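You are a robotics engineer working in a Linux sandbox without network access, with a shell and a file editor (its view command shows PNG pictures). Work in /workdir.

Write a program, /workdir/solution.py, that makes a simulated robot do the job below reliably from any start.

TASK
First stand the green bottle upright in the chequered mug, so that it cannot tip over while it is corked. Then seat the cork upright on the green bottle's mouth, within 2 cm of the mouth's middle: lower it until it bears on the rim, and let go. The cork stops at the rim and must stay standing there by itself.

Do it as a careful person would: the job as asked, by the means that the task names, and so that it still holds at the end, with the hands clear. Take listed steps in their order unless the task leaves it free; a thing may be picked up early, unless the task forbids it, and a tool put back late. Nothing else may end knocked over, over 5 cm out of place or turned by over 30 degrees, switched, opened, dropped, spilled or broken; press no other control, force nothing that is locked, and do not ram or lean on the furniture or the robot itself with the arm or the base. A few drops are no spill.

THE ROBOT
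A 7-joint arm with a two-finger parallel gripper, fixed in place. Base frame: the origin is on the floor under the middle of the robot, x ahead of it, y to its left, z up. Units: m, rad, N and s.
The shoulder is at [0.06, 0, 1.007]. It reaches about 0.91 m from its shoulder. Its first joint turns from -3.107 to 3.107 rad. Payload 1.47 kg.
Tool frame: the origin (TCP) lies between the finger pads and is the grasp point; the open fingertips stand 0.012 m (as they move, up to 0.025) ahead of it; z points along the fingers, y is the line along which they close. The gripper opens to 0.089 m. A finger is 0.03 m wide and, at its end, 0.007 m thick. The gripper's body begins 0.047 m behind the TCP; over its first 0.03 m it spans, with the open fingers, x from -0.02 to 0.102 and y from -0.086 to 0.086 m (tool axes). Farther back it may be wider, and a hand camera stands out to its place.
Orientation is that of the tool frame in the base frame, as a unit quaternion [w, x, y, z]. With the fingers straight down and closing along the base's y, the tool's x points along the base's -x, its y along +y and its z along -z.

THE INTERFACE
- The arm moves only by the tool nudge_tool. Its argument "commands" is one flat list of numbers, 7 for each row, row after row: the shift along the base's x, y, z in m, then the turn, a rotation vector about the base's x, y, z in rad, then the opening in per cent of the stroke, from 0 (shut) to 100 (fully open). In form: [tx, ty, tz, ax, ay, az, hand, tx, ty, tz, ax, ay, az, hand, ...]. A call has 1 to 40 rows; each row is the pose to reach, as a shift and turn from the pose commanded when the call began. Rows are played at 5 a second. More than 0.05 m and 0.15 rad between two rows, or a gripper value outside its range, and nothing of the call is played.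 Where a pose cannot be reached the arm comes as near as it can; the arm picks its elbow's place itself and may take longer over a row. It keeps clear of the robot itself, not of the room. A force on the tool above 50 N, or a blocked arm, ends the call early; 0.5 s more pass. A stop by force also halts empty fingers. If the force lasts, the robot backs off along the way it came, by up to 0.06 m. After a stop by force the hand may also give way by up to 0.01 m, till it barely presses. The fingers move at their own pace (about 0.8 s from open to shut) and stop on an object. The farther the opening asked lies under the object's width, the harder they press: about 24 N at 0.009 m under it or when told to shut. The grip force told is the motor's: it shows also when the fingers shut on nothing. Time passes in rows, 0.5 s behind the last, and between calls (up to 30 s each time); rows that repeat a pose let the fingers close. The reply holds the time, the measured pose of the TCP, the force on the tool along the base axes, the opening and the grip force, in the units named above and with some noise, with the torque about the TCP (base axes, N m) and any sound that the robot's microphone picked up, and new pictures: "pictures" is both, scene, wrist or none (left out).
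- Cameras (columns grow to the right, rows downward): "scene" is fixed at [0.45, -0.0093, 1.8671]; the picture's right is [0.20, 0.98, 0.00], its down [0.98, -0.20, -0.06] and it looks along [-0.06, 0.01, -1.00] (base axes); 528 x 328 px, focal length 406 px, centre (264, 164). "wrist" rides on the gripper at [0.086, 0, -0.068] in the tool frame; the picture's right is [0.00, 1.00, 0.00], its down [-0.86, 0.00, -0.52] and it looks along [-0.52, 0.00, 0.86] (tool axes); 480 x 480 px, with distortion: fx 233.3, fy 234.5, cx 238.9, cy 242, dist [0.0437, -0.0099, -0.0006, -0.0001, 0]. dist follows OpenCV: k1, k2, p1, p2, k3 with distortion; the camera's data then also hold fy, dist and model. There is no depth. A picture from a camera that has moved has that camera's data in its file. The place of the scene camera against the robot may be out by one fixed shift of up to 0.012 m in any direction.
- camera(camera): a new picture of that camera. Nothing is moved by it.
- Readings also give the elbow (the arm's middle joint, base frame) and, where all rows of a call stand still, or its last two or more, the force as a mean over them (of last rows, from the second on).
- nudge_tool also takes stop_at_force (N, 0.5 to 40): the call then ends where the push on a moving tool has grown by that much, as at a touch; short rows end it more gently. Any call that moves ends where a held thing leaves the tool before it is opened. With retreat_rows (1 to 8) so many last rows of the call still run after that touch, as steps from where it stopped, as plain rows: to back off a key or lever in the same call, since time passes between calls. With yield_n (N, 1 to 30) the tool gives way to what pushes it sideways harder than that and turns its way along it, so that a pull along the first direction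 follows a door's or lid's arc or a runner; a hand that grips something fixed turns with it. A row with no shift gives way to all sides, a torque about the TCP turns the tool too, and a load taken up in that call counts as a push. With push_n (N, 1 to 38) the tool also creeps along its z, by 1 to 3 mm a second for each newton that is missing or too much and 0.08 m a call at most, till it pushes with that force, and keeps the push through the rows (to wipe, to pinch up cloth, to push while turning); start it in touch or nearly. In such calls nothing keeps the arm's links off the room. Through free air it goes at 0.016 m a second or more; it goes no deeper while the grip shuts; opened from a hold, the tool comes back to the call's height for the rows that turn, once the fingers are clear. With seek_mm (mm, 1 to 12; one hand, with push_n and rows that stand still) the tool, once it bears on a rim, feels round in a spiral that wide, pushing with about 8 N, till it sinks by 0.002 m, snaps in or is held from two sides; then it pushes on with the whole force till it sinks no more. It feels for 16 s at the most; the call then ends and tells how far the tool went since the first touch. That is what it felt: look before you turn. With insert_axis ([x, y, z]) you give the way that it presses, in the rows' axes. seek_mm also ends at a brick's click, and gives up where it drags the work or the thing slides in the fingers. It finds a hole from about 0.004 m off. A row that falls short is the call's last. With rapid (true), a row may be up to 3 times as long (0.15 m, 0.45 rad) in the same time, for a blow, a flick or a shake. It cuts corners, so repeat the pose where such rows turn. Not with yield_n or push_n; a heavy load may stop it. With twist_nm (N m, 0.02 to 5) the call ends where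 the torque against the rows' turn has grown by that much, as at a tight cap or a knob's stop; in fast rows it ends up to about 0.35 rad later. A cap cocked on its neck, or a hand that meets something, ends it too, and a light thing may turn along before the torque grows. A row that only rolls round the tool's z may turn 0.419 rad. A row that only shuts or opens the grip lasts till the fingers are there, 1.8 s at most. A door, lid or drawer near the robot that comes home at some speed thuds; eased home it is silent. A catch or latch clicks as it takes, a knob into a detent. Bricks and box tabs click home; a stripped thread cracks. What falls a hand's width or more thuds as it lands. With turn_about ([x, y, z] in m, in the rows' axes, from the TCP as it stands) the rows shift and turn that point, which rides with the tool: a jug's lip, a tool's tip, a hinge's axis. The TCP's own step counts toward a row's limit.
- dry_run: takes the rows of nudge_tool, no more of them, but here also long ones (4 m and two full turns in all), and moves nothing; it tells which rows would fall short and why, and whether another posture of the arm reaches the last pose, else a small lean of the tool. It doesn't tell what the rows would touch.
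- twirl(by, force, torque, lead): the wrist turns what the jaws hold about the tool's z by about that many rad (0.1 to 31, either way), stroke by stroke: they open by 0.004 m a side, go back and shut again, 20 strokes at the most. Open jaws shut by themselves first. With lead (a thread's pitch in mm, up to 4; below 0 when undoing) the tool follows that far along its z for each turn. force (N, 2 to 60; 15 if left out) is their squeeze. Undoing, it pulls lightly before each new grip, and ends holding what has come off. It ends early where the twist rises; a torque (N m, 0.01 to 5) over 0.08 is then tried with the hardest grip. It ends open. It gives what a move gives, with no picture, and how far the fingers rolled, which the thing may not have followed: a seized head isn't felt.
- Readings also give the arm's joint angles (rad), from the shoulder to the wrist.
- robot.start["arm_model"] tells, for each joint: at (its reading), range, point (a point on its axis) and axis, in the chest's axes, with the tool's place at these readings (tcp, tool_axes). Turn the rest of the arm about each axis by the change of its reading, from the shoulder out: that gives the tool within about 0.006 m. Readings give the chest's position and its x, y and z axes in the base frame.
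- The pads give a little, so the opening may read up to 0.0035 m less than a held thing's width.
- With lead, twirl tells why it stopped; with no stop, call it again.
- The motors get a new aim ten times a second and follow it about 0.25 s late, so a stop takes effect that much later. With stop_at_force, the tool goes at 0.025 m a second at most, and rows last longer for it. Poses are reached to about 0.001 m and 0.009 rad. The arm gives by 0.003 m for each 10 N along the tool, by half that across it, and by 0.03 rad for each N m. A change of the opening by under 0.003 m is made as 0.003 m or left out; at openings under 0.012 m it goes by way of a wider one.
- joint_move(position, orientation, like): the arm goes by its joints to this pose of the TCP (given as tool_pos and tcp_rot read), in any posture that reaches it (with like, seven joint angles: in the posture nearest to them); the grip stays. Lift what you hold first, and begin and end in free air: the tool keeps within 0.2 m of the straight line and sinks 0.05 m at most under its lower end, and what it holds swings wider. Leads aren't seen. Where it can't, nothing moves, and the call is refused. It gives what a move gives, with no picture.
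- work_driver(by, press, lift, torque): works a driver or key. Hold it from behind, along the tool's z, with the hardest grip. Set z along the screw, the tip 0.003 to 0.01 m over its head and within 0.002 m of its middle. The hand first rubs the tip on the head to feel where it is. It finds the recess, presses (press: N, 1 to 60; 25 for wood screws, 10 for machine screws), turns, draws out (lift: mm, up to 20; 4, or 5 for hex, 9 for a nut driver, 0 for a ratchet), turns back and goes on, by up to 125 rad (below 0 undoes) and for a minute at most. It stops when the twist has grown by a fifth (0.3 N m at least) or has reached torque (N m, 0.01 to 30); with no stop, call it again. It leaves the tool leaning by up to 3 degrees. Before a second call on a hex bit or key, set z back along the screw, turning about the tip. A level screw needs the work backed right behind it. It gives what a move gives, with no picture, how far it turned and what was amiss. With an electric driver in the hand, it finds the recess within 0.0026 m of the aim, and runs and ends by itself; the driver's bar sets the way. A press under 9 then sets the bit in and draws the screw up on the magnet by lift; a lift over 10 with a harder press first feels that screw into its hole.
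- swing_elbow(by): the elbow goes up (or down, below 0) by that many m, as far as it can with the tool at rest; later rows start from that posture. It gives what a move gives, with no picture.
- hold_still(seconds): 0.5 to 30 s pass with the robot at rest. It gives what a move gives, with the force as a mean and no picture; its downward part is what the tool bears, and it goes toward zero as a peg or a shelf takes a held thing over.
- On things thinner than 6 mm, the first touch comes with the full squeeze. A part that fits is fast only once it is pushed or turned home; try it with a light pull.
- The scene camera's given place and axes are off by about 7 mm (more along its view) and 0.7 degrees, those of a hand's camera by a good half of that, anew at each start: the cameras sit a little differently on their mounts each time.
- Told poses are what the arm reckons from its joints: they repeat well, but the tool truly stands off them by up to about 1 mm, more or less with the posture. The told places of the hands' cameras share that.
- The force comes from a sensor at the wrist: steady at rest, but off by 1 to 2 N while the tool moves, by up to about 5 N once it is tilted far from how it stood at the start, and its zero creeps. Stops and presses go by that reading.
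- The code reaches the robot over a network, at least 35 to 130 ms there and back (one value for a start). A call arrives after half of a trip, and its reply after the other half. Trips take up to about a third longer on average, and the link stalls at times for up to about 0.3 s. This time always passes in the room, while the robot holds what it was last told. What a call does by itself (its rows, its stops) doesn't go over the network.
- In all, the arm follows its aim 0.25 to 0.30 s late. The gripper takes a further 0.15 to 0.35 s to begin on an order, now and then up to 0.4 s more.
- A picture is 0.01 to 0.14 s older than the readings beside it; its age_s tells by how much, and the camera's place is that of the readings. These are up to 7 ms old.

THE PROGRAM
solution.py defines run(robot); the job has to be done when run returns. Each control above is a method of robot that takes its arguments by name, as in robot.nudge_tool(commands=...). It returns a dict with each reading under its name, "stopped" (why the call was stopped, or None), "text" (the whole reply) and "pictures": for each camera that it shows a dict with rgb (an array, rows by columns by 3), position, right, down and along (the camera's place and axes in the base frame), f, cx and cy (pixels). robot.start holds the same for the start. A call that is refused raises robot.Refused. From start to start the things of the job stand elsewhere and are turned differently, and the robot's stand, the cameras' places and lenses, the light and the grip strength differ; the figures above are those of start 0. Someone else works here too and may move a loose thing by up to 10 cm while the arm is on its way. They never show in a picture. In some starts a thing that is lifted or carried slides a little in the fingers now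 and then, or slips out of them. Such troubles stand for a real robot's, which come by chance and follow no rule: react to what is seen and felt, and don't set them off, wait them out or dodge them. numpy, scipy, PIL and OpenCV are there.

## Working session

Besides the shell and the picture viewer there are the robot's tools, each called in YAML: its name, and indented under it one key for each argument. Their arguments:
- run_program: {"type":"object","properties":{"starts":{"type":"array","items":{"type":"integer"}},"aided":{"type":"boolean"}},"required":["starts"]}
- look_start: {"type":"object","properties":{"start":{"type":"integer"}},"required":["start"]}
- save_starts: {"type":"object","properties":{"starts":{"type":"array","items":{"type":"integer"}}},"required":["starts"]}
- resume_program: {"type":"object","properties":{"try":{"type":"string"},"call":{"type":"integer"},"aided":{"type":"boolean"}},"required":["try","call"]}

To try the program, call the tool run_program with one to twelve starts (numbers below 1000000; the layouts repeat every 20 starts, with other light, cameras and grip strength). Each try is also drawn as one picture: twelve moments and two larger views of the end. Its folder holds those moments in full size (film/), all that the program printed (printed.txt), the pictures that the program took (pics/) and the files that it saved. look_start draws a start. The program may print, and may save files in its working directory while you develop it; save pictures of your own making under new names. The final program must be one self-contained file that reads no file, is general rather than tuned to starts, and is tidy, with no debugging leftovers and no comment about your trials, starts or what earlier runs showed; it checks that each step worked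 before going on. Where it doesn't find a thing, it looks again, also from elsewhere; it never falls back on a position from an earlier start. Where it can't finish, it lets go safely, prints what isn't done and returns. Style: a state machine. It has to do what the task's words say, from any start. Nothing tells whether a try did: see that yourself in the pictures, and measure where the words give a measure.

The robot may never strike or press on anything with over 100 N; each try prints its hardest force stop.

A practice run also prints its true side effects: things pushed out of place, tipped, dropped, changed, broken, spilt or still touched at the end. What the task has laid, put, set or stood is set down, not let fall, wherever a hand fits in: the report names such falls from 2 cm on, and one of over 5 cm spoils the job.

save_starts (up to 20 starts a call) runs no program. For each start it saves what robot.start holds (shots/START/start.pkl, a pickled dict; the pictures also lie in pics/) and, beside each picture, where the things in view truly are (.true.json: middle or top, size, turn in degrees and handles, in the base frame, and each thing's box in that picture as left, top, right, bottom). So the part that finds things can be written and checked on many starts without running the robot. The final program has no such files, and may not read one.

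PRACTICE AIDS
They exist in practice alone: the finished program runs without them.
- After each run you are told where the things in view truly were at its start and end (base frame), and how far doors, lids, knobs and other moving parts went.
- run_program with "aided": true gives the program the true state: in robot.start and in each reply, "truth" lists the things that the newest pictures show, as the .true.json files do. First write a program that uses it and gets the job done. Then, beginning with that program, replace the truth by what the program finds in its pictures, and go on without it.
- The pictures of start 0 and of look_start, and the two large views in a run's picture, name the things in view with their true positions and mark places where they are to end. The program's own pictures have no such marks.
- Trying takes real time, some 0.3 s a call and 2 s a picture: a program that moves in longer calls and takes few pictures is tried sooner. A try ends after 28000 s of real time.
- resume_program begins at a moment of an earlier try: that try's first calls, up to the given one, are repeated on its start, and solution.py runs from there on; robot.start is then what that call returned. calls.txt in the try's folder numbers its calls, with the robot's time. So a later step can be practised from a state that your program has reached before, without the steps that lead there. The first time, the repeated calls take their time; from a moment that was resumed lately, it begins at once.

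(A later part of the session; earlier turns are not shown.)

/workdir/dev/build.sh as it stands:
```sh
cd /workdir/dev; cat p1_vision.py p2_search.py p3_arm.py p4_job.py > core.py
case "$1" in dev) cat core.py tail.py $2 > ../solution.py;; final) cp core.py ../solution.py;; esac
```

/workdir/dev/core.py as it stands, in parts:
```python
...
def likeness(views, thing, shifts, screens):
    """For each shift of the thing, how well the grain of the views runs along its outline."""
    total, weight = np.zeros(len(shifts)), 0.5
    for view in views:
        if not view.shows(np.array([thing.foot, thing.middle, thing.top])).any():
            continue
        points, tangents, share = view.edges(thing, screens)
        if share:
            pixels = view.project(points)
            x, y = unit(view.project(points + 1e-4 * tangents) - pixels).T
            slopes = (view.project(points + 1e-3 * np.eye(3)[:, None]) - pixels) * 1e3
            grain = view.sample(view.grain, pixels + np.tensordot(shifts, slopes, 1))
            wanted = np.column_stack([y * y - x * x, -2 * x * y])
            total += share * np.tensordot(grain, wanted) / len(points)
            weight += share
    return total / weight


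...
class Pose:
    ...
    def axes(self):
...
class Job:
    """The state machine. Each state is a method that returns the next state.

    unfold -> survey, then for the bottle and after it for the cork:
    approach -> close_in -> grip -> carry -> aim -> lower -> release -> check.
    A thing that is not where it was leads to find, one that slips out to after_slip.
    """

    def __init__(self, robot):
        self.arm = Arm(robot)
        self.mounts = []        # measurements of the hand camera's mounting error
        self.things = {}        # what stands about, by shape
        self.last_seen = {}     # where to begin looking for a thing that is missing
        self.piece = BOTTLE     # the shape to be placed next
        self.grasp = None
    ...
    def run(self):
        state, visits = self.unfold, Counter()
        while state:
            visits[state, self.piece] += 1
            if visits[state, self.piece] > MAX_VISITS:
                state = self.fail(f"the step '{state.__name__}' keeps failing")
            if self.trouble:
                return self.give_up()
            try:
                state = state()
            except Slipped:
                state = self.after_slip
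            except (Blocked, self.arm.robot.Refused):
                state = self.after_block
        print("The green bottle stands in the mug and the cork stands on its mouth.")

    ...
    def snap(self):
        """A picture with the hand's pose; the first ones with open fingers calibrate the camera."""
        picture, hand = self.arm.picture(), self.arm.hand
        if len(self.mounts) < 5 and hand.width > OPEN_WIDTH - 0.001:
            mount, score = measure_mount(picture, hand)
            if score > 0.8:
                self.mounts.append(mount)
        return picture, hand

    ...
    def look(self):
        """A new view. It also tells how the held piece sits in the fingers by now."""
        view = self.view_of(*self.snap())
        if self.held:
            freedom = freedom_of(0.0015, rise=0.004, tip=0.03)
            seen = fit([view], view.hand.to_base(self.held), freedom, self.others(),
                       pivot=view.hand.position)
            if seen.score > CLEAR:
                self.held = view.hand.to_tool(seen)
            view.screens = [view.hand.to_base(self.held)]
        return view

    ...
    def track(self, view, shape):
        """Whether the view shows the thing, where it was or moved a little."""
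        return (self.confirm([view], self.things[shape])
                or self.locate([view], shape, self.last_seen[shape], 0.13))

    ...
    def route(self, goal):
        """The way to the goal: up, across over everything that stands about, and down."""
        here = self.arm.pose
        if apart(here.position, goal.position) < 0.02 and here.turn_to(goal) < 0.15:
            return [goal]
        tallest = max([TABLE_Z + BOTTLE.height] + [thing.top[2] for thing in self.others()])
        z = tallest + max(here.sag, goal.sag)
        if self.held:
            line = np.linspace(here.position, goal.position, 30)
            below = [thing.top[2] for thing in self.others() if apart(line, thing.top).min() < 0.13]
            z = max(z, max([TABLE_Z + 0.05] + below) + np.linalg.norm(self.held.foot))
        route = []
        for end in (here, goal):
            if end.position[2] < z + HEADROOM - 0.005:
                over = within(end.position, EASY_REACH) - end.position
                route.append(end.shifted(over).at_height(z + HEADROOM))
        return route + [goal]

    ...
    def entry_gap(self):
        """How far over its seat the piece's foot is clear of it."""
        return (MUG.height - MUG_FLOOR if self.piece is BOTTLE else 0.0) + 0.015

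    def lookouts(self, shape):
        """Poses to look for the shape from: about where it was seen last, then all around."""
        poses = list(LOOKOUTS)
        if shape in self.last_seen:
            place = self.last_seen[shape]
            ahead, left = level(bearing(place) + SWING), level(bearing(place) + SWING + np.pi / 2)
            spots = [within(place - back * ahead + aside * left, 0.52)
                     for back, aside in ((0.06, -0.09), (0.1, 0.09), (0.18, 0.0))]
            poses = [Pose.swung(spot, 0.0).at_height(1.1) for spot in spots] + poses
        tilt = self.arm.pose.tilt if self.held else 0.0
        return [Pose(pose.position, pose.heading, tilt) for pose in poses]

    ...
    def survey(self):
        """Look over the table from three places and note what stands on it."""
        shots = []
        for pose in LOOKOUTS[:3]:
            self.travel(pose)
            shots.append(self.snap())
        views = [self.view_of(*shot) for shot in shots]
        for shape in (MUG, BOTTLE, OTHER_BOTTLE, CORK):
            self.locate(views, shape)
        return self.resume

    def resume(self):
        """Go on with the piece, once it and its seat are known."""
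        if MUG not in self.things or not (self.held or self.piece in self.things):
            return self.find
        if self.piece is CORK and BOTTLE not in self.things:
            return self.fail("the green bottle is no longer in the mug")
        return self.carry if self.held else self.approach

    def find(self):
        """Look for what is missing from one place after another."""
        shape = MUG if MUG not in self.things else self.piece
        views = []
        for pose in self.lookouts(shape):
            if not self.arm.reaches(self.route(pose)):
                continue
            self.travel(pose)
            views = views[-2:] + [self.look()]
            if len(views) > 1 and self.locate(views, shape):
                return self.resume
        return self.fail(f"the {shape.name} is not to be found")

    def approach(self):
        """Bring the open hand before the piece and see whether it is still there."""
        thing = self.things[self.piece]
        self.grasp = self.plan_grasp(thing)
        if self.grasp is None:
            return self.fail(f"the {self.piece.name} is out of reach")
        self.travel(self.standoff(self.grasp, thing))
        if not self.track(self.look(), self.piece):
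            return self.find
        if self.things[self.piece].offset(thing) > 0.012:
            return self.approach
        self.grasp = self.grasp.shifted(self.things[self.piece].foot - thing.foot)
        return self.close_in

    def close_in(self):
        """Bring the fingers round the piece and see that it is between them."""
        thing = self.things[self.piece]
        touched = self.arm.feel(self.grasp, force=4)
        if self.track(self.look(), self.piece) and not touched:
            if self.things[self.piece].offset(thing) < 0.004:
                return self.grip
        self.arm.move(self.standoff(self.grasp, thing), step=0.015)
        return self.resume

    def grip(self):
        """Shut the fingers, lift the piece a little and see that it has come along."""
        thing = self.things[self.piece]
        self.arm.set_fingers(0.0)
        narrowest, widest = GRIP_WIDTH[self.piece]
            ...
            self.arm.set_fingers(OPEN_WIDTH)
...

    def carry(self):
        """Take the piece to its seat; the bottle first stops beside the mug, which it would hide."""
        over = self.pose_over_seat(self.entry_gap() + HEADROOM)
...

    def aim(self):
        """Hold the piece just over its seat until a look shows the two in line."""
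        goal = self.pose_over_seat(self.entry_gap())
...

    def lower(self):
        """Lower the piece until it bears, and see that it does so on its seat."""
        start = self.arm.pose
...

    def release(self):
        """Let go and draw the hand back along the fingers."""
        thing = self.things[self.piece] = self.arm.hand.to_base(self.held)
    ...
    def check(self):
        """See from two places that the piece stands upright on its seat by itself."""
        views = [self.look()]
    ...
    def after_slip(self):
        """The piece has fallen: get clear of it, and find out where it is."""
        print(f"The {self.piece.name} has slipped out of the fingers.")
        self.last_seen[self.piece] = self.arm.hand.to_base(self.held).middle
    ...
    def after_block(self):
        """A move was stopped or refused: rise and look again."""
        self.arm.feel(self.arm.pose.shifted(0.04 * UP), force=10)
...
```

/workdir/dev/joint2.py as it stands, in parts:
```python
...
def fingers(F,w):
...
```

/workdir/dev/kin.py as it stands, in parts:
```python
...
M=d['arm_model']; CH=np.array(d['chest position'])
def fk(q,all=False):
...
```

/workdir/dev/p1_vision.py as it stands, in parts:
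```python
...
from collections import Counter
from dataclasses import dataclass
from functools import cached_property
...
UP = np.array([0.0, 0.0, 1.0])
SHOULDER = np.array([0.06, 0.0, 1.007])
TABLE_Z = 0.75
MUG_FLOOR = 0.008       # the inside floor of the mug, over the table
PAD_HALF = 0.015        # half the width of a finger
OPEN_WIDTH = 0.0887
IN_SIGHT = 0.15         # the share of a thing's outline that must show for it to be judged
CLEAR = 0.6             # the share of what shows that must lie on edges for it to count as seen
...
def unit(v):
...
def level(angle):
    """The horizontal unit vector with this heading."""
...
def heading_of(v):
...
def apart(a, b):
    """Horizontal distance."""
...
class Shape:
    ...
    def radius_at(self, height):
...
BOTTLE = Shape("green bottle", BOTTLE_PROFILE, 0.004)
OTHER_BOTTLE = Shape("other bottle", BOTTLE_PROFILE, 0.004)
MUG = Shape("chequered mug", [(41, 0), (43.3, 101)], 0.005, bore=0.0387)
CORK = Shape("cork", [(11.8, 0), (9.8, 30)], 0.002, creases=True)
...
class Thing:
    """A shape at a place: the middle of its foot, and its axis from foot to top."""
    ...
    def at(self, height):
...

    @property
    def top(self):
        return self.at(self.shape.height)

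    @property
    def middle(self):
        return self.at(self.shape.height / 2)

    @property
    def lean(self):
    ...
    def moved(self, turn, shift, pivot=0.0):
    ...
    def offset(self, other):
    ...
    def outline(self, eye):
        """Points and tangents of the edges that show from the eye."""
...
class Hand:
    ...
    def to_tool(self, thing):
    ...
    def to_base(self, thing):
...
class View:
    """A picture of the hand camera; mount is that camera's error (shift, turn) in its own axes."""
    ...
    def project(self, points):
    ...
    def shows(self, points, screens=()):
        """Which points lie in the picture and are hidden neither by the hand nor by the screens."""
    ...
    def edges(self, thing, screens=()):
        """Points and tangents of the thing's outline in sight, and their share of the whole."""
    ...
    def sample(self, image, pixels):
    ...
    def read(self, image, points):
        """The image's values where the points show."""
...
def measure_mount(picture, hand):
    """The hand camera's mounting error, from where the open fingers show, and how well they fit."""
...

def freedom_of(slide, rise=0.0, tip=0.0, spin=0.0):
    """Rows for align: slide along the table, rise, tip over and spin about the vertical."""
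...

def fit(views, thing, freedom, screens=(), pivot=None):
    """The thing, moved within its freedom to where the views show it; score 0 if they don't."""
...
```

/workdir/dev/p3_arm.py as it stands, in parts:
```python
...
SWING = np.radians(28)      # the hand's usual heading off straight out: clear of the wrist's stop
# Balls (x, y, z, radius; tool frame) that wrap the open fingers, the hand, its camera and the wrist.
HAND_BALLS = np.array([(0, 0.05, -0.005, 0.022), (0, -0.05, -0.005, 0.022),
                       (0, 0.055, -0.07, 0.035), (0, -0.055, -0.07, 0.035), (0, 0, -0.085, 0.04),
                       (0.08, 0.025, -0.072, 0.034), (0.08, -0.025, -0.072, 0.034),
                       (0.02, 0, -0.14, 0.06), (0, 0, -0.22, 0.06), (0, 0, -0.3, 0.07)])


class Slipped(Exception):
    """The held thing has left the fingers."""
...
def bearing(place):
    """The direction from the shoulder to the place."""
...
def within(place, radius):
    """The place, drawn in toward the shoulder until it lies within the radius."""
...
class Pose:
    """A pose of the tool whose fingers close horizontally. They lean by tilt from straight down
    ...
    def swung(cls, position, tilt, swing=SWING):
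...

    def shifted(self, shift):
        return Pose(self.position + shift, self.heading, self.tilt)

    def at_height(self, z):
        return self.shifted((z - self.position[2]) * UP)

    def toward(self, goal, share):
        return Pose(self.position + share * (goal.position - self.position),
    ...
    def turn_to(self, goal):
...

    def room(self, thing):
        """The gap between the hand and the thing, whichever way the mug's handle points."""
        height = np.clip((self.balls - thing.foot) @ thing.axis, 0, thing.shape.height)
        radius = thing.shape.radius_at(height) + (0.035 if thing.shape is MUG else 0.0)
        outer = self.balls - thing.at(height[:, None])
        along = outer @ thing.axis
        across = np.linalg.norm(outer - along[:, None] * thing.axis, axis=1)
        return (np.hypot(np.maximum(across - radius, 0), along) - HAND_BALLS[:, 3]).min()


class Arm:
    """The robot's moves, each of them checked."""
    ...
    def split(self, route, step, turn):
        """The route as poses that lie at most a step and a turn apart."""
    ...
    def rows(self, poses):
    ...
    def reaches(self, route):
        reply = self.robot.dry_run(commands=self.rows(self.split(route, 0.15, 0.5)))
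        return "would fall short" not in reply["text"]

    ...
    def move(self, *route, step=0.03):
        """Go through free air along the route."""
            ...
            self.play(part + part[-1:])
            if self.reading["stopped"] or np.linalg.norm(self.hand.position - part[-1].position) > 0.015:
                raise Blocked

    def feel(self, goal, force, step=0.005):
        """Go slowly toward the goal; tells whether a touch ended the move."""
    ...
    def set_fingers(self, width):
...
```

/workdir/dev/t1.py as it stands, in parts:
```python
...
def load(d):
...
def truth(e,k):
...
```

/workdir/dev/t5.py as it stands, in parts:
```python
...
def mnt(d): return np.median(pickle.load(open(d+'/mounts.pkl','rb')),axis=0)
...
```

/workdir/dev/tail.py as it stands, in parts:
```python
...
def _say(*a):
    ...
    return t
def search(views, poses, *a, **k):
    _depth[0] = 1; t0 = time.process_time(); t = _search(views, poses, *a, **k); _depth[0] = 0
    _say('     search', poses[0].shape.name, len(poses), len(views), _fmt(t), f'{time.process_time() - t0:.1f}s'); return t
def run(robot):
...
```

View /workdir/dev/z.png

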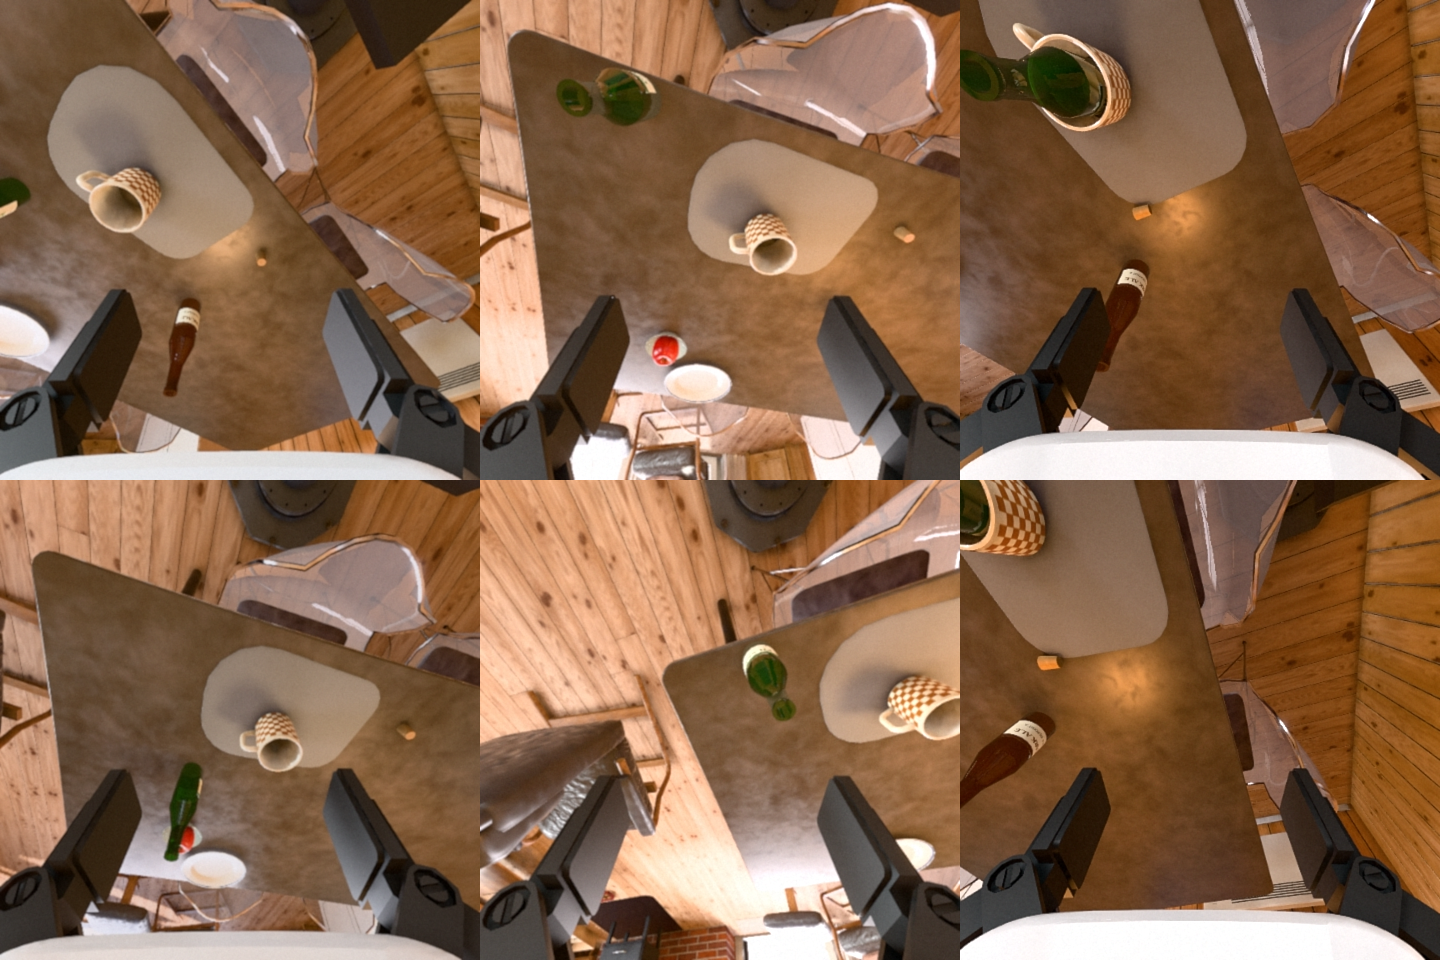

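```bash
cd /workdir/dev
cat > p2_search.py <<'E'


# ---------------------------------------------------------------- finding things

TILE = 0.06
ALIKE = 0.4             # the least likeness of a thing that is found


def resting(shape, place, axis):
    """The shape at rest on the table: on an end or on its side, whichever the axis is nearer to."""
    if abs(axis[2]) > 0.7:
        axis, height = np.sign(axis[2]) * UP, shape.height / 2
    else:
        taper = (shape.radii[0] - shape.radii[1]) / shape.heights[1]
        axis = unit(level(heading_of(axis)) - taper * UP)
        height = shape.radii[0] - taper * shape.height / 2
    middle = np.array([place[0], place[1], TABLE_Z + height])
    return Thing(shape, middle - axis * shape.height / 2, axis)


def square(half, step):
    ticks = np.arange(-half, half + 1e-9, step)
    return np.array([(x, y, 0.0) for x in ticks for y in ticks])


def likeness(views, thing, screens, shifts=np.zeros((1, 3))):
    """For each shift of the thing, how well the grain of the views runs along its outline."""
    total, weight = np.zeros(len(shifts)), 0.5
    for view in views:
        points, tangents, share = view.edges(thing, screens)
        if share:
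            pixels = view.project(points)
            x, y = unit(view.project(points + 1e-4 * tangents) - pixels).T
            slopes = (view.project(points + 1e-3 * np.eye(3)[:, None]) - pixels) * 1e3
            grain = view.sample(view.grain, pixels + np.tensordot(shifts, slopes, 1))
            wanted = np.column_stack([y * y - x * x, -2 * x * y])
            total += share * np.tensordot(grain, wanted) / len(points)
            weight += share
    return total / weight


def has_colour(view, shape, spots):
    """Which of the spots show in the colours of this kind of thing."""
    if shape is MUG:
        return view.read(view.chequering, spots) > 0.03
    red, green, blue = view.read(view.colour, spots).T
    if shape is CORK:
        return (red > green) & (red < green + 0.6) & (green > blue + 0.1) & (green > 4.2)
    return (green > np.maximum(red, blue)) == (shape is BOTTLE)


def coloured_right(views, thing, screens):
    votes = []
    for view in views:
        spots = thing.at(thing.shape.height * np.tile([0.42, 0.55, 0.68], 3)[:, None])
        if thing.shape is MUG:
            spots += MUG.radius * level(heading_of(view.eye - thing.foot) + np.linspace(-0.7, 0.7, 9))
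        votes.extend(has_colour(view, thing.shape, spots)[view.shows(spots, screens)])
    return len(votes) > 0 and np.mean(votes) > 0.6


def scan(views, shape, axes, centre, radius):
    """The shape with each of the axes, at its best place in each tile of the table about the centre."""
    shifts = square(TILE / 2, 0.003)
    tiles = square(TILE * np.ceil(radius / TILE), TILE) + centre
    for tile in tiles[(apart(tiles, centre) < radius + TILE / 2) & (tiles[:, 0] > 0.2)]:
        spots = resting(shape, tile, axes[0]).middle + shifts[::5]
        seeing = [view for view in views if view.shows(spots).any()]
        if not any(shape is MUG or has_colour(view, shape, spots).any() for view in seeing):
            continue
        for axis in axes:
            guess = resting(shape, tile, axis)
            scores = likeness(seeing, guess, (), shifts)
            guess.score = scores.max()
            yield guess.moved(np.eye(3), shifts[scores.argmax()])


def best_of(views, guesses, screens):
    """The guess that suits the views best once it is fitted, or None if none does."""
    best, best_likeness = None, ALIKE
    for guess in guesses:
        spin = 0.004 / guess.shape.height if guess.lies else 0.0
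        thing = fit(views, guess, freedom_of(0.003, spin), screens)
        alike = likeness(views, thing, screens)[0]
        if thing.score > CLEAR and alike > best_likeness and coloured_right(views, thing, screens):
            best, best_likeness = thing, alike
    return best


def search(views, shape, centre, radius, screens, fallen):
    """The thing of this shape on the table about the centre, or None. Unless fallen, it stands."""
    guesses = list(scan(views, shape, [UP], centre, radius))
    if fallen:
        turns = np.linspace(0, 2 * np.pi, int(shape.height / 0.0022), endpoint=False)
        guesses += scan(views, shape, level(turns), centre, radius)
    guesses = sorted(guesses, key=lambda guess: -guess.score)[:60]
    guesses = [guess for guess in guesses if coloured_right(views, guess, screens)][:8]
    if fallen and shape is CORK:
        guesses += [resting(shape, guess.middle, -guess.axis) for guess in guesses]
    return best_of(views, guesses, screens)
E
python3 - <<'E'
s=open('p1_vision.py').read()
s=s.replace('''    @property
    def lean(self):
        return float(np.arccos(np.clip(self.axis[2], -1, 1)))
''','''    @property
    def lies(self):
        return abs(self.axis[2]) < 0.7

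    @property
    def highest(self):
        """The height of its highest point."""
        return max(self.foot[2], self.top[2]) + (self.shape.radius if self.lies else 0.0)
''')
a=s.index("def freedom_of");b=s.index("def fit(")
s=s[:a]+'''def freedom_of(slide, spin=0.0):
    """Rows for align: slide along the table and spin about the vertical."""
    sizes = np.array([slide, slide, 0, 0, 0, spin])
    return np.diag(sizes)[sizes > 0]


'''+s[b:]
open('p1_vision.py','w').write(s)
E
sh build.sh
cat > t6.py <<'E'
from t5 import *
from collections import defaultdict
E=defaultdict(list)
for r in sorted(glob.glob('../runs/00[45]_*')):
    L=load(r);m=mnt(r)
    for i,e in enumerate(L):
        if e['tag'] in('approach','close_in') and e['p'][2]<.87 or i==1:
            V=[View(x['pic'],x['hand'],m) for x in (L[:2] if i==1 else [e])];t=truth(e,'c');t=fit(V,t,freedom_of(.003))
            f=fit(V,resting(CORK,t.middle,-UP),freedom_of(.003))
            E[e['tag']].append([t.score,f.score,likeness(V,t,())[0],likeness(V,f,())[0]])
for k,a in E.items():
    a=np.array(a);print(k,len(a),'mean',a.mean(0),'min diff',(a[:,0]-a[:,1]).min().round(2),(a[:,2]-a[:,3]).min().round(2))
r='../runs/005_start31';L=load(r);m=mnt(r)
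for idx in([15,16],[15,16,17],[18,19,20]):
    V=[View(L[i]['pic'],L[i]['hand'],m) for i in idx];t0=time.time()
    print(search(V,CORK,SHOULDER,.95,[],True),time.time()-t0)
print(L[15]['truth']['c'])
E
python3 t6.py
```

```text
survey 15 mean [0.96 0.97 0.6  0.59] min diff -0.03 -0.05
approach 21 mean [0.99 0.79 0.6  0.41] min diff 0.11 0.15
close_in 20 mean [0.99 0.65 0.58 0.34] min diff 0.23 0.15
Thing(shape=<core.Shape object at 0x7f0b89011350>, foot=array([0.66, 0.29, 0.76]), axis=array([-0.97,  0.22, -0.07]), score=0.9261083743842364) 4.882225275039673
Thing(shape=<core.Shape object at 0x7f0b89011350>, foot=array([0.66, 0.29, 0.76]), axis=array([-0.97,  0.22, -0.07]), score=0.940983606557377) 8.242838621139526
Thing(shape=<core.Shape object at 0x7f0b89011350>, foot=array([0.66, 0.29, 0.76]), axis=array([-0.96,  0.26, -0.07]), score=0.9207920792079208) 10.607972621917725
{'name': 'bottle cork', 'centre': [0.647, 0.292, 0.761], 'size': [0.024, 0.024, 0.03], 'yaw': -102.0, 'tilt': 94, 'foot_top_z': [0.745, 0.777]}
```

```bash
cd /workdir/dev; python3 - <<'E'
from kin import *
np.set_printoptions(precision=3,suppress=True,linewidth=150)
T,A,P=fk(np.zeros(7),True);print(T);print(np.array(P));print(np.array(M['range']))
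T,A,P=fk(np.array([0,.5,0,1,0,1,2.6]),True);print(T,A[:,2]);print(np.array(P))
print([np.linalg.norm(P[i]-P[j]) for i,j in((1,3),(3,5))],np.linalg.norm(T-P[5]))
E
grep -h "dry" ../runs/00[45]*/log.txt | grep -v "every row" | cut -c1-170 | head
```

```text
[-0.041 -0.     1.889]
[[ 0.06  -0.     1.007]
 [ 0.06  -0.     1.007]
 [ 0.06  -0.     1.3  ]
 [ 0.112 -0.     1.3  ]
 [ 0.035 -0.     1.643]
 [ 0.035 -0.     1.643]
 [-0.041 -0.     1.74 ]]
[[-3.054  3.054]
 [-2.025  2.059]
 [-3.054  3.054]
 [-0.052  3.159]
 [-3.054  3.054]
 [-1.658  3.107]
 [-3.054  3.054]]
[ 0.791 -0.     1.188] [ 0.598 -0.    -0.801]
[[ 0.06  -0.     1.007]
 [ 0.06  -0.     1.007]
 [ 0.2   -0.     1.264]
 [ 0.247 -0.     1.239]
 [ 0.583 -0.     1.341]
 [ 0.583 -0.     1.341]
 [ 0.702 -0.     1.308]]
[np.float64(0.29765725175259894), np.float64(0.3512312770810709)] 0.25822383451554887
  #9 dry would fall short: row 6 (row 6: the arm is stretched; short by 0.02 m and 0.0 rad; no clear posture reaches the last pose from here; it does with the 
  #9 dry would fall short: row 4, 5, 6 (row 4: the arm is stretched; short by 0.019 m and 0.035 rad; no clear posture reaches the last pose from here; it does 
```

```bash
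cd /workdir/dev
python3 - <<'E'
s=open('p2_search.py').read()
s=s.replace('''    if fallen and shape is CORK:
        guesses += [resting(shape, guess.middle, -guess.axis) for guess in guesses]
''','''    guesses += [resting(shape, guess.middle, -guess.axis) for guess in guesses if guess.lies]
''')
s=s.replace('''def best_of(views, guesses, screens):
    """The guess that suits the views best once it is fitted, or None if none does."""
    best, best_likeness = None, ALIKE
    for guess in guesses:
        spin = 0.004 / guess.shape.height if guess.lies else 0.0
        thing = fit(views, guess, freedom_of(0.003, spin), screens)
        alike = likeness(views, thing, screens)[0]
        if thing.score > CLEAR and alike > best_likeness and coloured_right(views, thing, screens):
            best, best_likeness = thing, alike
    return best
''','''def best_of(views, guesses, screens, least=-1.0):
    """The guess that suits the views best once it is slid into place, or None if none does."""
    best = None
    for guess in guesses:
        spin = 0.004 / guess.shape.height if guess.lies else 0.0
        freedom = np.diag([0.0035, 0.0035, 0, 0, 0, spin])
        thing = fit(views, guess, freedom[freedom.any(axis=1)], screens)
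        alike = likeness(views, thing, screens)[0]
        if thing.score > CLEAR and alike > least:
            best, least = thing, alike
    return best
''')
s=s.replace("    return best_of(views, guesses, screens)\n","    return best_of(views, guesses, screens, ALIKE)\n")
open('p2_search.py','w').write(s)
s=open('p1_vision.py').read()
a=s.index("def freedom_of");b=s.index("def fit(")
s=s[:a]+s[b:]
s=s.replace('''PAD_HALF = 0.015        # half the width of a finger
''','''PAD_HALF = 0.015        # half the width of a finger
FINGERTIP = 0.024       # how far nearly shut fingers reach beyond the TCP
''')
open('p1_vision.py','w').write(s)
s=open('p3_arm.py').read()
a=s.index("# Balls (x");b=s.index("class Slipped")
s=s[:a]+'''# Balls (x, y, z, radius; tool frame) that wrap the open fingers, the hand, its camera and the wrist.
HAND_BALLS = np.array([(0, 0.05, -0.005, 0.022), (0, -0.05, -0.005, 0.022),
                       (0, 0.055, -0.07, 0.033), (0, -0.055, -0.07, 0.033), (0, 0, -0.085, 0.04),
                       (0.08, 0.025, -0.072, 0.034), (0.08, -0.025, -0.072, 0.034),
                       (0, 0, -0.15, 0.055), (0, 0, -0.24, 0.06)])


'''+s[b:]
a=s.index("    @property\n    def balls");b=s.index("    def shifted")
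s=s[:a]+'''    @property
    def balls(self):
        """The middles and radii of balls that wrap the hand and the near end of the forearm."""
        middles = self.position + HAND_BALLS[:, :3] @ self.axes.T
        forearm = middles[-1] + np.outer([0.08, 0.16], unit(SHOULDER + 0.3 * UP - middles[-1]))
        return np.vstack([middles, forearm]), np.append(HAND_BALLS[:, 3], [0.06, 0.06])

    @property
    def sag(self):
        """How far the hand reaches below the TCP."""
        middles, radii = self.balls
        return self.position[2] - (middles[:, 2] - radii).min()

    def raised(self, z):
        """The pose at this height, drawn in toward the shoulder as far as the arm then needs."""
        outward = self.axes[:, 2] @ level(bearing(self.position))
        x, y, _ = within(self.position, 0.6 + 0.2 * outward)
        return Pose(np.array([x, y, z]), self.heading, self.tilt)

'''+s[b:]
a=s.index("    def at_height");b=s.index("    def toward")
s=s[:a]+s[b:]
a=s.index("    def room");b=s.index("class Arm:")
s=s[:a]+'''    def room(self, thing):
        """The gap between the hand and the thing."""
        middles, radii = self.balls
        height = np.clip((middles - thing.foot) @ thing.axis, 0, thing.shape.height)
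        outer = middles - thing.at(height[:, None])
        along = outer @ thing.axis
        across = np.linalg.norm(outer - along[:, None] * thing.axis, axis=1)
        return (np.hypot(np.maximum(across - thing.shape.radius_at(height), 0), along) - radii).min()


'''+s[b:]
s=s.replace('''            if self.reading["stopped"] or np.linalg.norm(self.hand.position - part[-1].position) > 0.015:
''','''            short = np.linalg.norm(self.hand.position - part[-1].position)
            if self.reading["stopped"] or short > 0.015:
''')
s=s.replace('''        reply = self.robot.dry_run(commands=self.rows(self.split(route, 0.15, 0.5)))
''','''        reply = self.robot.dry_run(commands=self.rows(self.split(route, 0.15, 0.4)))
''')
open('p3_arm.py','w').write(s)
E
cat > p4_job.py <<'E'


# ---------------------------------------------------------------- grasps

@dataclass
class Handling:
    """How a kind of piece is gripped and set down."""
    grip: float             # the TCP's height over the foot of the standing piece
    tilts: tuple            # of the hand, the most convenient first
    lying_grip: float       # the same for a piece that lies on its side
    lying_tilts: tuple
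    widths: tuple           # between which the fingers shut on it
    aim: float              # how well it must be in line with its seat before it is lowered
    seated: float           # how far from the middle of its seat it may stand


HANDLING = {
    BOTTLE: Handling(0.2, (22, 35, 50, 62), 0.105, (-25, -40, -12), (0.019, 0.064), 0.004, 0.012),
    CORK: Handling(0.035, (20, 30, 5), 0.021, (-20, -35, -5, 10), (0.015, 0.028), 0.0025, 0.007),
}
SWINGS = np.radians((28, 60, -28, -60, 90, -90, 135, -135, 180))


def grasp_of(thing, tilt, swing):
    """The tool's pose for gripping the thing.

    A lying thing is taken with the hand heading toward its top, so that tilting the hand stands it
    up. An overturned one is taken with the pads' front edge, so that it can be laid on its side.
    """
    handling = HANDLING[thing.shape]
    if not thing.lies:
        height = min(thing.foot[2], thing.top[2]) + handling.grip
        pose = Pose.swung(np.array([*thing.middle[:2], height]), tilt, swing)
        return pose if thing.axis[2] > 0 else pose.shifted(-0.01 * level(pose.heading))
    spot = thing.at(handling.lying_grip)
    swing = np.clip((heading_of(thing.axis) - bearing(spot)) % (2 * np.pi), 0.2, 2 * np.pi - 0.2)
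    pose = Pose.swung(spot, tilt, swing)
    lowest = spot[2] - FINGERTIP * np.cos(tilt) - PAD_HALF * abs(np.sin(tilt))
    return pose.shifted(-pose.axes[:, 2] * max(0.004, TABLE_Z + 0.003 - lowest) / np.cos(tilt))


def holding(held, spot, swing):
    """The pose that puts the held thing's foot at the spot: upright or, if overturned, on its side."""
    tilt = np.arctan2(-held.axis[0], -held.axis[2])
    if abs(tilt) > 2.2:
        tilt = tilt % -(2 * np.pi) + np.pi / 2
    pose = Pose.swung(spot, tilt, swing)
    return pose.shifted(-pose.axes @ held.foot)


def fit_in_hand(view, held, screens):
    """The held thing (tool frame) as the view shows it: it may have slid or swung in the fingers."""
    hand = view.hand
    thing = hand.to_base(held)
    across = hand.axes[:, 1]
    beside = np.cross(thing.axis, across)
    none = np.zeros(3)
    freedom = np.array([[*0.004 * thing.axis, *none], [*0.0015 * beside, *none],
                        [*0.001 * across, *none], [*none, *0.035 * across], [*none, *0.015 * beside]])
    best = Thing(thing.shape, thing.foot, thing.axis, CLEAR)
    for angle in (0, 0.15, -0.15, 0.3, -0.3, 0.5, -0.5):
        guess = thing.moved(Rotation.from_rotvec(angle * across).as_matrix(), none, hand.position)
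        best = max(best, fit([view], guess, freedom, screens, hand.position), key=lambda t: t.score)
        if best.score > 0.75:
            break
    return hand.to_tool(best)


# ---------------------------------------------------------------- the job

HEADROOM = 0.025
ROOMY = 0.04            # a gap round the hand that also takes in the mug's handle
LOOKOUTS = [Pose.swung(np.array([SHOULDER[0], 0, 1.15]) + radius * level(np.radians(angle)), 0.0)
            for radius, angle in ((0.4, 20), (0.4, -12), (0.4, -45), (0.5, -25), (0.5, 5),
                                  (0.5, 35), (0.35, 55), (0.3, 0))]
MAX_VISITS = 20


class Job:
    """The state machine. Each state is a method that returns the next state.

    unfold -> survey, then for the bottle and after it for the cork:
    approach -> close_in -> grip -> carry -> aim -> lower -> release -> check.
    A thing that is not where it was leads to find, one that slips out to after_slip.
    """

    def __init__(self, robot):
        self.arm = Arm(robot)
        self.mounts = []        # measurements of the hand camera's mounting error
        self.things = {}        # what stands about, by shape
        self.last_seen = {}     # where to begin looking for a thing that is missing
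        self.piece = BOTTLE     # the shape to be placed next
        self.fallen = False     # whether the piece may have fallen over
        self.choice = None      # the tilt and swing that it is gripped with
        self.grasp = None
        self.held = None        # the piece in the tool's frame, while it is gripped
        self.stopover = None    # a spot on the table, if it must be set down and gripped anew
        self.swing = SWING      # of the hand while it sets the piece down
        self.trouble = None

    def run(self):
        state, visits = self.unfold, Counter()
        while state:
            visits[state, self.piece] += 1
            if visits[state, self.piece] > MAX_VISITS:
                state = self.fail(f"the step '{state.__name__}' keeps failing")
            try:
                state = state()
            except Slipped:
                state = self.after_slip
            except (Blocked, self.arm.robot.Refused):
                state = self.after_block

    def fail(self, trouble):
        self.trouble = trouble
        return self.give_up

    # ------------------------------------------------------------ seeing

    def others(self, *shapes):
        return [thing for shape, thing in self.things.items() if shape not in shapes]

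    def note(self, shape, thing):
        """Remember where the shape is, or that it is missing; tells whether it is there."""
        if thing:
            self.things[shape], self.last_seen[shape] = thing, thing.middle
        else:
            self.things.pop(shape, None)
        return thing is not None

    def snap(self):
        """A picture with the hand's pose; the first ones with open fingers calibrate the camera."""
        picture, hand = self.arm.picture(), self.arm.hand
        if len(self.mounts) < 5 and hand.width > OPEN_WIDTH - 0.001:
            mount, score = measure_mount(picture, hand)
            if score > 0.8:
                self.mounts.append(mount)
        return picture, hand

    def view_of(self, picture, hand):
        return View(picture, hand, np.median(self.mounts or [np.zeros(6)], axis=0))

    def look(self):
        """A new view. It also tells how the held piece sits in the fingers by now."""
        view = self.view_of(*self.snap())
        if self.held:
            self.held = fit_in_hand(view, self.held, self.others())
            view.screens = [view.hand.to_base(self.held)]
        return view

    def confirm(self, views, *guesses):
        """Whether the views show the thing about where it is guessed to be."""
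        shape = guesses[0].shape
        return self.note(shape, best_of(views, guesses, self.others(shape)))

    def locate(self, views, shape, centre=SHOULDER, radius=0.95):
        """Whether the views show the shape anywhere about the centre."""
        fallen = self.fallen and shape is self.piece
        return self.note(shape, search(views, shape, centre, radius, self.others(shape), fallen))

    def track(self, view, shape):
        """Whether the view shows the thing, where it was or moved a little."""
        thing = self.things[shape]
        guesses = [thing]
        if shape is CORK and self.fallen and thing.foot[2] < TABLE_Z + 0.05:
            guesses.append(resting(shape, thing.middle, -thing.axis))
        return self.confirm([view], *guesses) or self.locate([view], shape, thing.middle, 0.13)

    def seat(self):
        """Where the piece's foot is to go: the floor of the mug, or the bottle's mouth."""
        if self.stopover is not None:
            return self.stopover
        return self.things[MUG].at(MUG_FLOOR) if self.piece is BOTTLE else self.things[BOTTLE].top

    def track_seat(self, view):
        """Whether the seat is there, as far as the view can tell; its place is brought up to date."""
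        if self.stopover is not None:
            return True
        mug = self.things[MUG]
        if view.edges(mug, self.others(MUG))[2] >= IN_SIGHT and not self.track(view, MUG):
            return False
        return self.piece is BOTTLE or self.confirm([view], self.bottle_in_mug())

    def bottle_in_mug(self):
        """Where the bottle is expected once it stands in the mug."""
        floor, bottle = self.things[MUG].at(MUG_FLOOR), self.things.get(BOTTLE)
        if bottle and apart(bottle.foot, floor) < HANDLING[BOTTLE].seated:
            floor[:2] = bottle.foot[:2]
        return Thing(BOTTLE, floor, UP)

    # ------------------------------------------------------------ planning

    def route(self, goal):
        """The way to the goal: up, across over everything that stands about, and down."""
        here = self.arm.pose
        if apart(here.position, goal.position) < 0.02 and here.turn_to(goal) < 0.15:
            return [goal]
        tallest = max([TABLE_Z + BOTTLE.height] + [thing.highest for thing in self.others()])
        z = tallest + max(here.sag, goal.sag)
        if self.held:
            line = np.linspace(here.position, goal.position, 30)
            below = [thing.highest for thing in self.others() if apart(line, thing.top).min() < 0.13]
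            z = max(z, max([TABLE_Z + 0.05] + below) + np.linalg.norm(self.held.foot))
        z += HEADROOM
        return [end.raised(z) for end in (here, goal) if end.position[2] < z - 0.005] + [goal]

    def travel(self, goal):
        self.arm.move(*self.route(goal))

    def choose(self, ways):
        """Of the ways (lists of poses, by key) the key of a roomy one that is in reach, or None."""
        def room(key):
            poses = self.arm.split(self.route(ways[key][0]) + ways[key][1:], 0.04, 1.0)[-12:]
            gaps = [pose.room(thing) for pose in poses for thing in self.others(self.piece)]
            return round(min(gaps + [ROOMY]), 2)

        rooms = {key: room(key) for key in ways}
        for key in sorted(ways, key=lambda key: -rooms[key]):
            if rooms[key] > 0 and self.arm.reaches(self.route(ways[key][0]) + ways[key][1:]):
                return key
        return None

    def standoff(self, grasp):
        """The pose back along the fingers at which the hand is over all that is near the grasp."""
        near = [thing.highest for thing in self.others() if grasp.room(thing) < ROOMY]
        rise = max(near + [TABLE_Z + CORK.height]) + grasp.sag + 0.02 - grasp.position[2]
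        return grasp.shifted(-grasp.axes[:, 2] * max(rise, 0.045) / np.cos(grasp.tilt))

    def over_seat(self, gap, swing=None):
        """The pose that holds the piece with its foot this far over its seat."""
        return holding(self.held, self.seat() + gap * UP, self.swing if swing is None else swing)

    def entry_gap(self):
        """How far over its seat the piece's foot is clear of it."""
        into_mug = self.piece is BOTTLE and self.stopover is None
        return 0.015 + (MUG.height - MUG_FLOOR if into_mug else 0.0)

    def lookouts(self, shape):
        """Poses to look for the shape from: about where it was seen last, then all around."""
        poses = list(LOOKOUTS)
        if shape in self.last_seen:
            place = np.array([*self.last_seen[shape][:2], 1.1])
            ahead, left = level(bearing(place) + SWING + np.array([0, np.pi / 2]))
            poses[:0] = [Pose.swung(within(place - back * ahead + aside * left, 0.52), 0.0)
                         for back, aside in ((0.08, 0.07), (0.06, -0.09), (0.18, 0.0))]
        tilt = self.over_tilt() if self.held else 0.0
        return [Pose(pose.position, pose.heading, tilt) for pose in poses]

    def over_tilt(self):
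        return min(holding(self.held, SHOULDER, SWING).tilt, np.radians(40))

    # ------------------------------------------------------------ states

    def unfold(self):
        """Bring the arm into its working posture."""
        self.arm.unfold(LOOKOUTS[0])
        self.arm.set_fingers(OPEN_WIDTH)
        return self.survey

    def survey(self):
        """Look over the table from three places and note what stands on it."""
        shots = [self.snap()]
        for pose in LOOKOUTS[1:3]:
            self.travel(pose)
            shots.append(self.snap())
        views = [self.view_of(*shot) for shot in shots]
        for shape in (MUG, BOTTLE, OTHER_BOTTLE, CORK):
            self.locate(views, shape)
        return self.resume

    def resume(self):
        """Go on with the piece, once it and its seat are known."""
        if self.missing():
            return self.find
        return self.carry if self.held else self.approach

    def missing(self):
        """The first shape that is needed next and whose place is not known, or None."""
        needed = [MUG] + [BOTTLE] * (self.piece is CORK) + [self.piece] * (not self.held)
        return next((shape for shape in needed if shape not in self.things), None)

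    def find(self):
        """Look for what is missing from one place after another."""
        shape, views = self.missing(), []
        for pose in self.lookouts(shape):
            if not self.arm.reaches(self.route(pose)):
                continue
            self.travel(pose)
            views = views[-2:] + [self.look()]
            if len(views) > 1 and self.spot(views, shape):
                return self.resume
        if shape is self.piece and not self.fallen:
            self.fallen = True
            return self.find
        return self.fail(f"the {shape.name} is not to be found")

    def spot(self, views, shape):
        """Whether the views show the shape, on its seat or on the table."""
        if shape is BOTTLE and self.confirm(views, self.bottle_in_mug()):
            return True
        if shape is CORK and self.confirm(views, Thing(CORK, self.things[BOTTLE].top, UP)):
            return True
        return (shape is MUG or shape is self.piece) and self.locate(views, shape)

    def approach(self):
        """Bring the open hand before the piece and see whether it is still there."""
        thing, handling, ways = self.things[self.piece], HANDLING[self.piece], {}
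        for swing in SWINGS[:1] if thing.lies else SWINGS:
            for tilt in np.radians(handling.lying_tilts if thing.lies else handling.tilts):
                grasp = grasp_of(thing, tilt, swing)
                ways[tilt, swing] = [self.standoff(grasp), grasp, grasp.shifted(0.04 * UP)]
        self.choice = self.choose(ways)
        if self.choice is None:
            return self.fail(f"the {self.piece.name} is out of reach")
        standoff, self.grasp, _ = ways[self.choice]
        self.travel(standoff)
        if not self.track(self.look(), self.piece):
            return self.find
        return self.close_in if self.follow(thing) else self.approach

    def follow(self, before):
        """Suit the grasp to where the piece is seen now, unless that needs a new approach."""
        thing = self.things[self.piece]
        grasp = grasp_of(thing, *self.choice)
        if thing.offset(before) > 0.012 or grasp.turn_to(self.grasp) > 0.4:
            return False
        self.grasp = grasp
        return True

    def close_in(self):
        """Bring the fingers round the piece and see that it is between them."""
        thing, retreat = self.things[self.piece], self.standoff(self.grasp)
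        touched = self.arm.feel(self.grasp, force=4)
        if self.track(self.look(), self.piece) and not touched and self.follow(thing):
            return self.grip if self.things[self.piece].offset(thing) < 0.003 else self.close_in
        self.arm.move(retreat, step=0.015)
        return self.resume

    def grip(self):
        """Shut the fingers, lift the piece a little and see that it has come along."""
        thing = self.things[self.piece]
        self.arm.set_fingers(0.0)
        narrowest, widest = HANDLING[self.piece].widths
        if not narrowest < self.arm.hand.width < widest:
            self.arm.set_fingers(OPEN_WIDTH)
            self.arm.move(self.standoff(self.grasp), step=0.015)
            return self.approach
        held = self.arm.hand.to_tool(thing)
        self.held = Thing(self.piece, held.foot * [1, 0, 1], unit(held.axis * [1, 0, 1]))
        self.note(self.piece, None)
        if thing.axis[2] < -0.7:
            self.stopover = resting(self.piece, thing.middle, level(0.0)).foot
        elif thing.lies and self.piece is BOTTLE:
            self.stopover = resting(self.piece, thing.middle, UP).foot
        self.arm.loaded = True
        self.arm.move(self.arm.pose.shifted(0.03 * UP), step=0.015)
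        self.look()
        return self.carry

    def carry(self):
        """Take the piece to its seat; the bottle first stops beside the mug, which it would hide."""
        gap = self.entry_gap() + HEADROOM
        self.swing = self.choose({swing: [self.over_seat(gap, swing), self.over_seat(0.0, swing)]
                                  for swing in SWINGS})
        if self.swing is None:
            return self.fail(f"the place for the {self.piece.name} is out of reach")
        over = self.over_seat(gap)
        if self.piece is BOTTLE and self.stopover is None:
            side = np.sign((self.arm.pose.position - over.position) @ over.axes[:, 1])
            over = over.shifted(0.09 * side * over.axes[:, 1] - 0.04 * level(over.heading))
        self.travel(over)
        return self.aim if self.track_seat(self.look()) else self.resume

    def aim(self):
        """Hold the piece just over its seat until a look shows the two in line."""
        goal = self.over_seat(self.entry_gap())
        if apart(self.arm.pose.position, goal.position) > 0.01:
            self.arm.move(goal.shifted(HEADROOM * UP), goal, step=0.02)
        else:
            self.arm.move(goal, step=0.01)
        if not self.track_seat(self.look()):
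            return self.resume
        return self.lower if apart(self.miss(), 0.0) < HANDLING[self.piece].aim else self.aim

    def miss(self):
        """Where the held piece's foot is, counted from its seat."""
        return self.arm.hand.to_base(self.held).foot - self.seat()

    def lower(self):
        """Lower the piece until it bears, and see that it does so on its seat."""
        start = self.arm.pose
        end = start.shifted(-self.miss())
        touched = self.miss()[2] > 0.03 and self.arm.feel(end.shifted(0.012 * UP), force=3)
        touched = touched or self.arm.feel(end.shifted(-0.008 * UP), force=2, step=0.002)
        if self.track_seat(self.look()) and touched:
            miss = self.miss()
            if abs(miss[2]) < 0.007 and apart(miss, 0.0) < HANDLING[self.piece].seated:
                return self.release
        self.arm.move(start.shifted(HEADROOM * UP), step=0.015)
        return self.resume

    def release(self):
        """Let go and draw the hand back along the fingers."""
        thing = self.arm.hand.to_base(self.held)
        self.let_go()
        if self.stopover is None:
            self.note(self.piece, Thing(self.piece, np.array([*thing.foot[:2], self.seat()[2]]), UP))
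            return self.check
        self.stopover = None
        self.note(self.piece, resting(self.piece, thing.middle, thing.axis))
        return self.approach

    def let_go(self):
        self.held = None
        self.arm.set_fingers(self.arm.hand.width + 0.035)
        self.arm.move(self.arm.pose.shifted(-0.065 * self.arm.hand.axes[:, 2]), step=0.015)
        self.arm.set_fingers(OPEN_WIDTH)

    def check(self):
        """See from two places that the piece stands upright on its seat by itself."""
        views = [self.look()]
        self.travel(self.lookouts(self.piece)[0])
        views.append(self.look())
        if not self.confirm(views, self.things[self.piece]):
            self.fallen = True
            return self.find
        if apart(self.things[self.piece].foot, self.seat()) > HANDLING[self.piece].seated:
            return self.approach
        if self.piece is CORK:
            return self.finish
        self.piece, self.fallen = CORK, False
        return self.resume

    def finish(self):
        print("The green bottle stands in the mug and the cork stands on its mouth.")

    def after_slip(self):
        """The piece has fallen: get clear of it, and find out where it is."""
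        if self.held:
            print(f"The {self.piece.name} has slipped out of the fingers.")
            self.last_seen[self.piece] = self.arm.hand.to_base(self.held).middle
        self.held, self.stopover, self.fallen, self.arm.loaded = None, None, True, False
        self.travel(self.lookouts(self.piece)[0])
        self.arm.set_fingers(OPEN_WIDTH)
        return self.resume

    def after_block(self):
        """A move was stopped or refused: rise and look again."""
        self.arm.feel(self.arm.pose.shifted(0.04 * UP), force=10)
        if not self.held:
            self.arm.set_fingers(OPEN_WIDTH)
            self.note(self.piece, None)
        return self.resume

    def give_up(self):
        """Put back what is held, get clear, and tell what is left undone."""
        with suppress(Slipped, Blocked, self.arm.robot.Refused):
            if self.held:
                self.travel(self.grasp.shifted(0.03 * UP))
                self.arm.feel(self.grasp.shifted(-0.005 * UP), force=3)
                self.let_go()
            self.travel(LOOKOUTS[0])
        undone = "The green bottle is not in the mug and the" if self.piece is BOTTLE else "The"
        print(f"{undone} cork is not on the bottle: {self.trouble}.")


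def run(robot):
    Job(robot).run()
E
sed -i 's/^from dataclasses import dataclass/from contextlib import suppress\nfrom dataclasses import dataclass/' p1_vision.py
sed -i 's/def search(views, poses, \*a, \*\*k):/def search(views, shape, *a, **k):/; s/t = _search(views, poses,/t = _search(views, shape,/; s/poses\[0\].shape.name, len(poses)/shape.name, a[-1]/' tail.py
cat > setup_cork.py <<'E'


def _setup(job):
    """Practice only: after the bottle is placed, lay the cork down or drop it, then let the job go on."""
    import random
    rng = random.Random(int(sum(job.arm.hand.position) * 1e5))
    carry, done = Job.carry, []
    def wrapped(self):
        if self.piece is CORK and not done:
            done.append(1); _say('== DROP cork')
            p = self.arm.pose
            goal = Pose.swung(np.array([p.position[0] + rng.uniform(0, .06), p.position[1] + rng.uniform(-.1, .02), .83]),
                              np.radians(rng.choice([-45, -55, -60])), np.radians(rng.uniform(100, 260)))
            self.arm.move(p.raised(.9), goal.raised(.9), goal)
            self.arm.set_fingers(.06); self.arm.robot.hold_still(seconds=2)
            raise Slipped
        return carry(self)
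    wrapped.__name__ = 'carry'; Job.carry = wrapped
E
sh build.sh dev setup_cork.py; python3 -c "import core"
```

```text
(no output)
```

run_program:
  starts: [40,43,45,47]
  aided: true

```text
start 40: the program ran to its end; ended at 87 s after 55 calls; force stops 0; side effects: cork tipped; picture: runs/006_start40/film.png
truly, at the start (base frame, m): deposit bottle middle [0.5, -0.268, 0.862], turned 175.0 degrees; table mug top [0.63, 0.11, 0.758], turned -75.0 degrees; bottle cork middle [0.55, 0.4, 0.765], turned -90.0 degrees
truly, at the end (base frame, m): deposit bottle middle [0.63, 0.108, 0.87], turned -143.0 degrees; bottle cork middle [0.572, 0.342, 0.761], turned 73.0 degrees; chequered mug middle [0.635, 0.092, 0.802], turned -75.0 degrees; place mat middle [0.596, 0.124, 0.751], turned -90.0 degrees
The cork has slipped out of the fingers.
The cork is not on the bottle: the cork is out of reach.

start 43: the program ran to its end; ended at 124 s after 70 calls; force stops 0; side effects: none; picture: runs/006_start43/film.png
truly, at the start (base frame, m): deposit bottle middle [0.432, -0.237, 0.862], turned -28.0 degrees; table mug top [0.58, 0.11, 0.758], turned -75.0 degrees; bottle cork middle [0.5, 0.4, 0.765], turned -90.0 degrees
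truly, at the end (base frame, m): deposit bottle middle [0.582, 0.111, 0.87], turned 14.0 degrees; bottle cork middle [0.582, 0.112, 0.998], turned 63.0 degrees; chequered mug middle [0.585, 0.092, 0.802], turned -75.0 degrees; place mat middle [0.546, 0.123, 0.751], turned -90.0 degrees
The cork has slipped out of the fingers.
The green bottle stands in the mug and the cork stands on its mouth.

start 45: the program ran to its end; ended at 154 s after 78 calls; force stops 0; side effects: cork was dropped, not set down; picture: runs/006_start45/film.png
truly, at the start (base frame, m): deposit bottle middle [0.446, -0.249, 0.862], turned -152.0 degrees; table mug top [0.58, 0.06, 0.758], turned -75.0 degrees; bottle cork middle [0.5, 0.35, 0.765], turned -90.0 degrees; chequered mug middle [0.585, 0.042, 0.802], turned -75.0 degrees; place mat middle [0.546, 0.073, 0.751], turned -90.0 degrees
truly, at the end (base frame, m): deposit bottle middle [0.579, 0.059, 0.87], turned -116.0 degrees; bottle cork middle [0.575, 0.314, 0.765], turned 28.0 degrees; chequered mug middle [0.585, 0.042, 0.802], turned -75.0 degrees; place mat middle [0.546, 0.073, 0.751], turned -90.0 degrees
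The cork has slipped out of the fingers.
The cork is not on the bottle: the cork is not to be found.

start 47: the program ran to its end; ended at 99 s after 55 calls; force stops 0; side effects: cork tipped; picture: runs/006_start47/film.png
truly, at the start (base frame, m): deposit bottle middle [0.538, -0.259, 0.862], turned 40.0 degrees; table mug top [0.58, 0.01, 0.758], turned -75.0 degrees; bottle cork middle [0.5, 0.3, 0.765], turned -90.0 degrees
truly, at the end (base frame, m): deposit bottle middle [0.579, 0.007, 0.87], turned 69.0 degrees; bottle cork middle [0.537, 0.216, 0.762], turned 157.0 degrees; chequered mug middle [0.585, -0.008, 0.802], turned -75.0 degrees; place mat middle [0.546, 0.023, 0.751], turned -90.0 degrees
The cork has slipped out of the fingers.
The cork is not on the bottle: the cork is out of reach.
```

```bash
cd /workdir; python3 dev/summ.py 006
```

```text
006_start40 S a c g y m l r k| a c g DROP SLIP FIND a GIVEUP ['cor0.56'] 
006_start43 S a c g y m l r k| a c g DROP SLIP FIND a c g y m l r k| ['bot0.59', 'cor0.52', 'cor0.63'] 
006_start45 S a c g y m l r k| a c g DROP SLIP FIND a a FIND GIVEUP ['cor0.51', 'cor0.4', 'cor0.4', 'cor0.59', 'cor0.63', 'cor0.52', 'cor0.36'] none:3
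006_start47 S a c g y m l r k| a c g DROP SLIP FIND a GIVEUP ['cor0.42'] 
```

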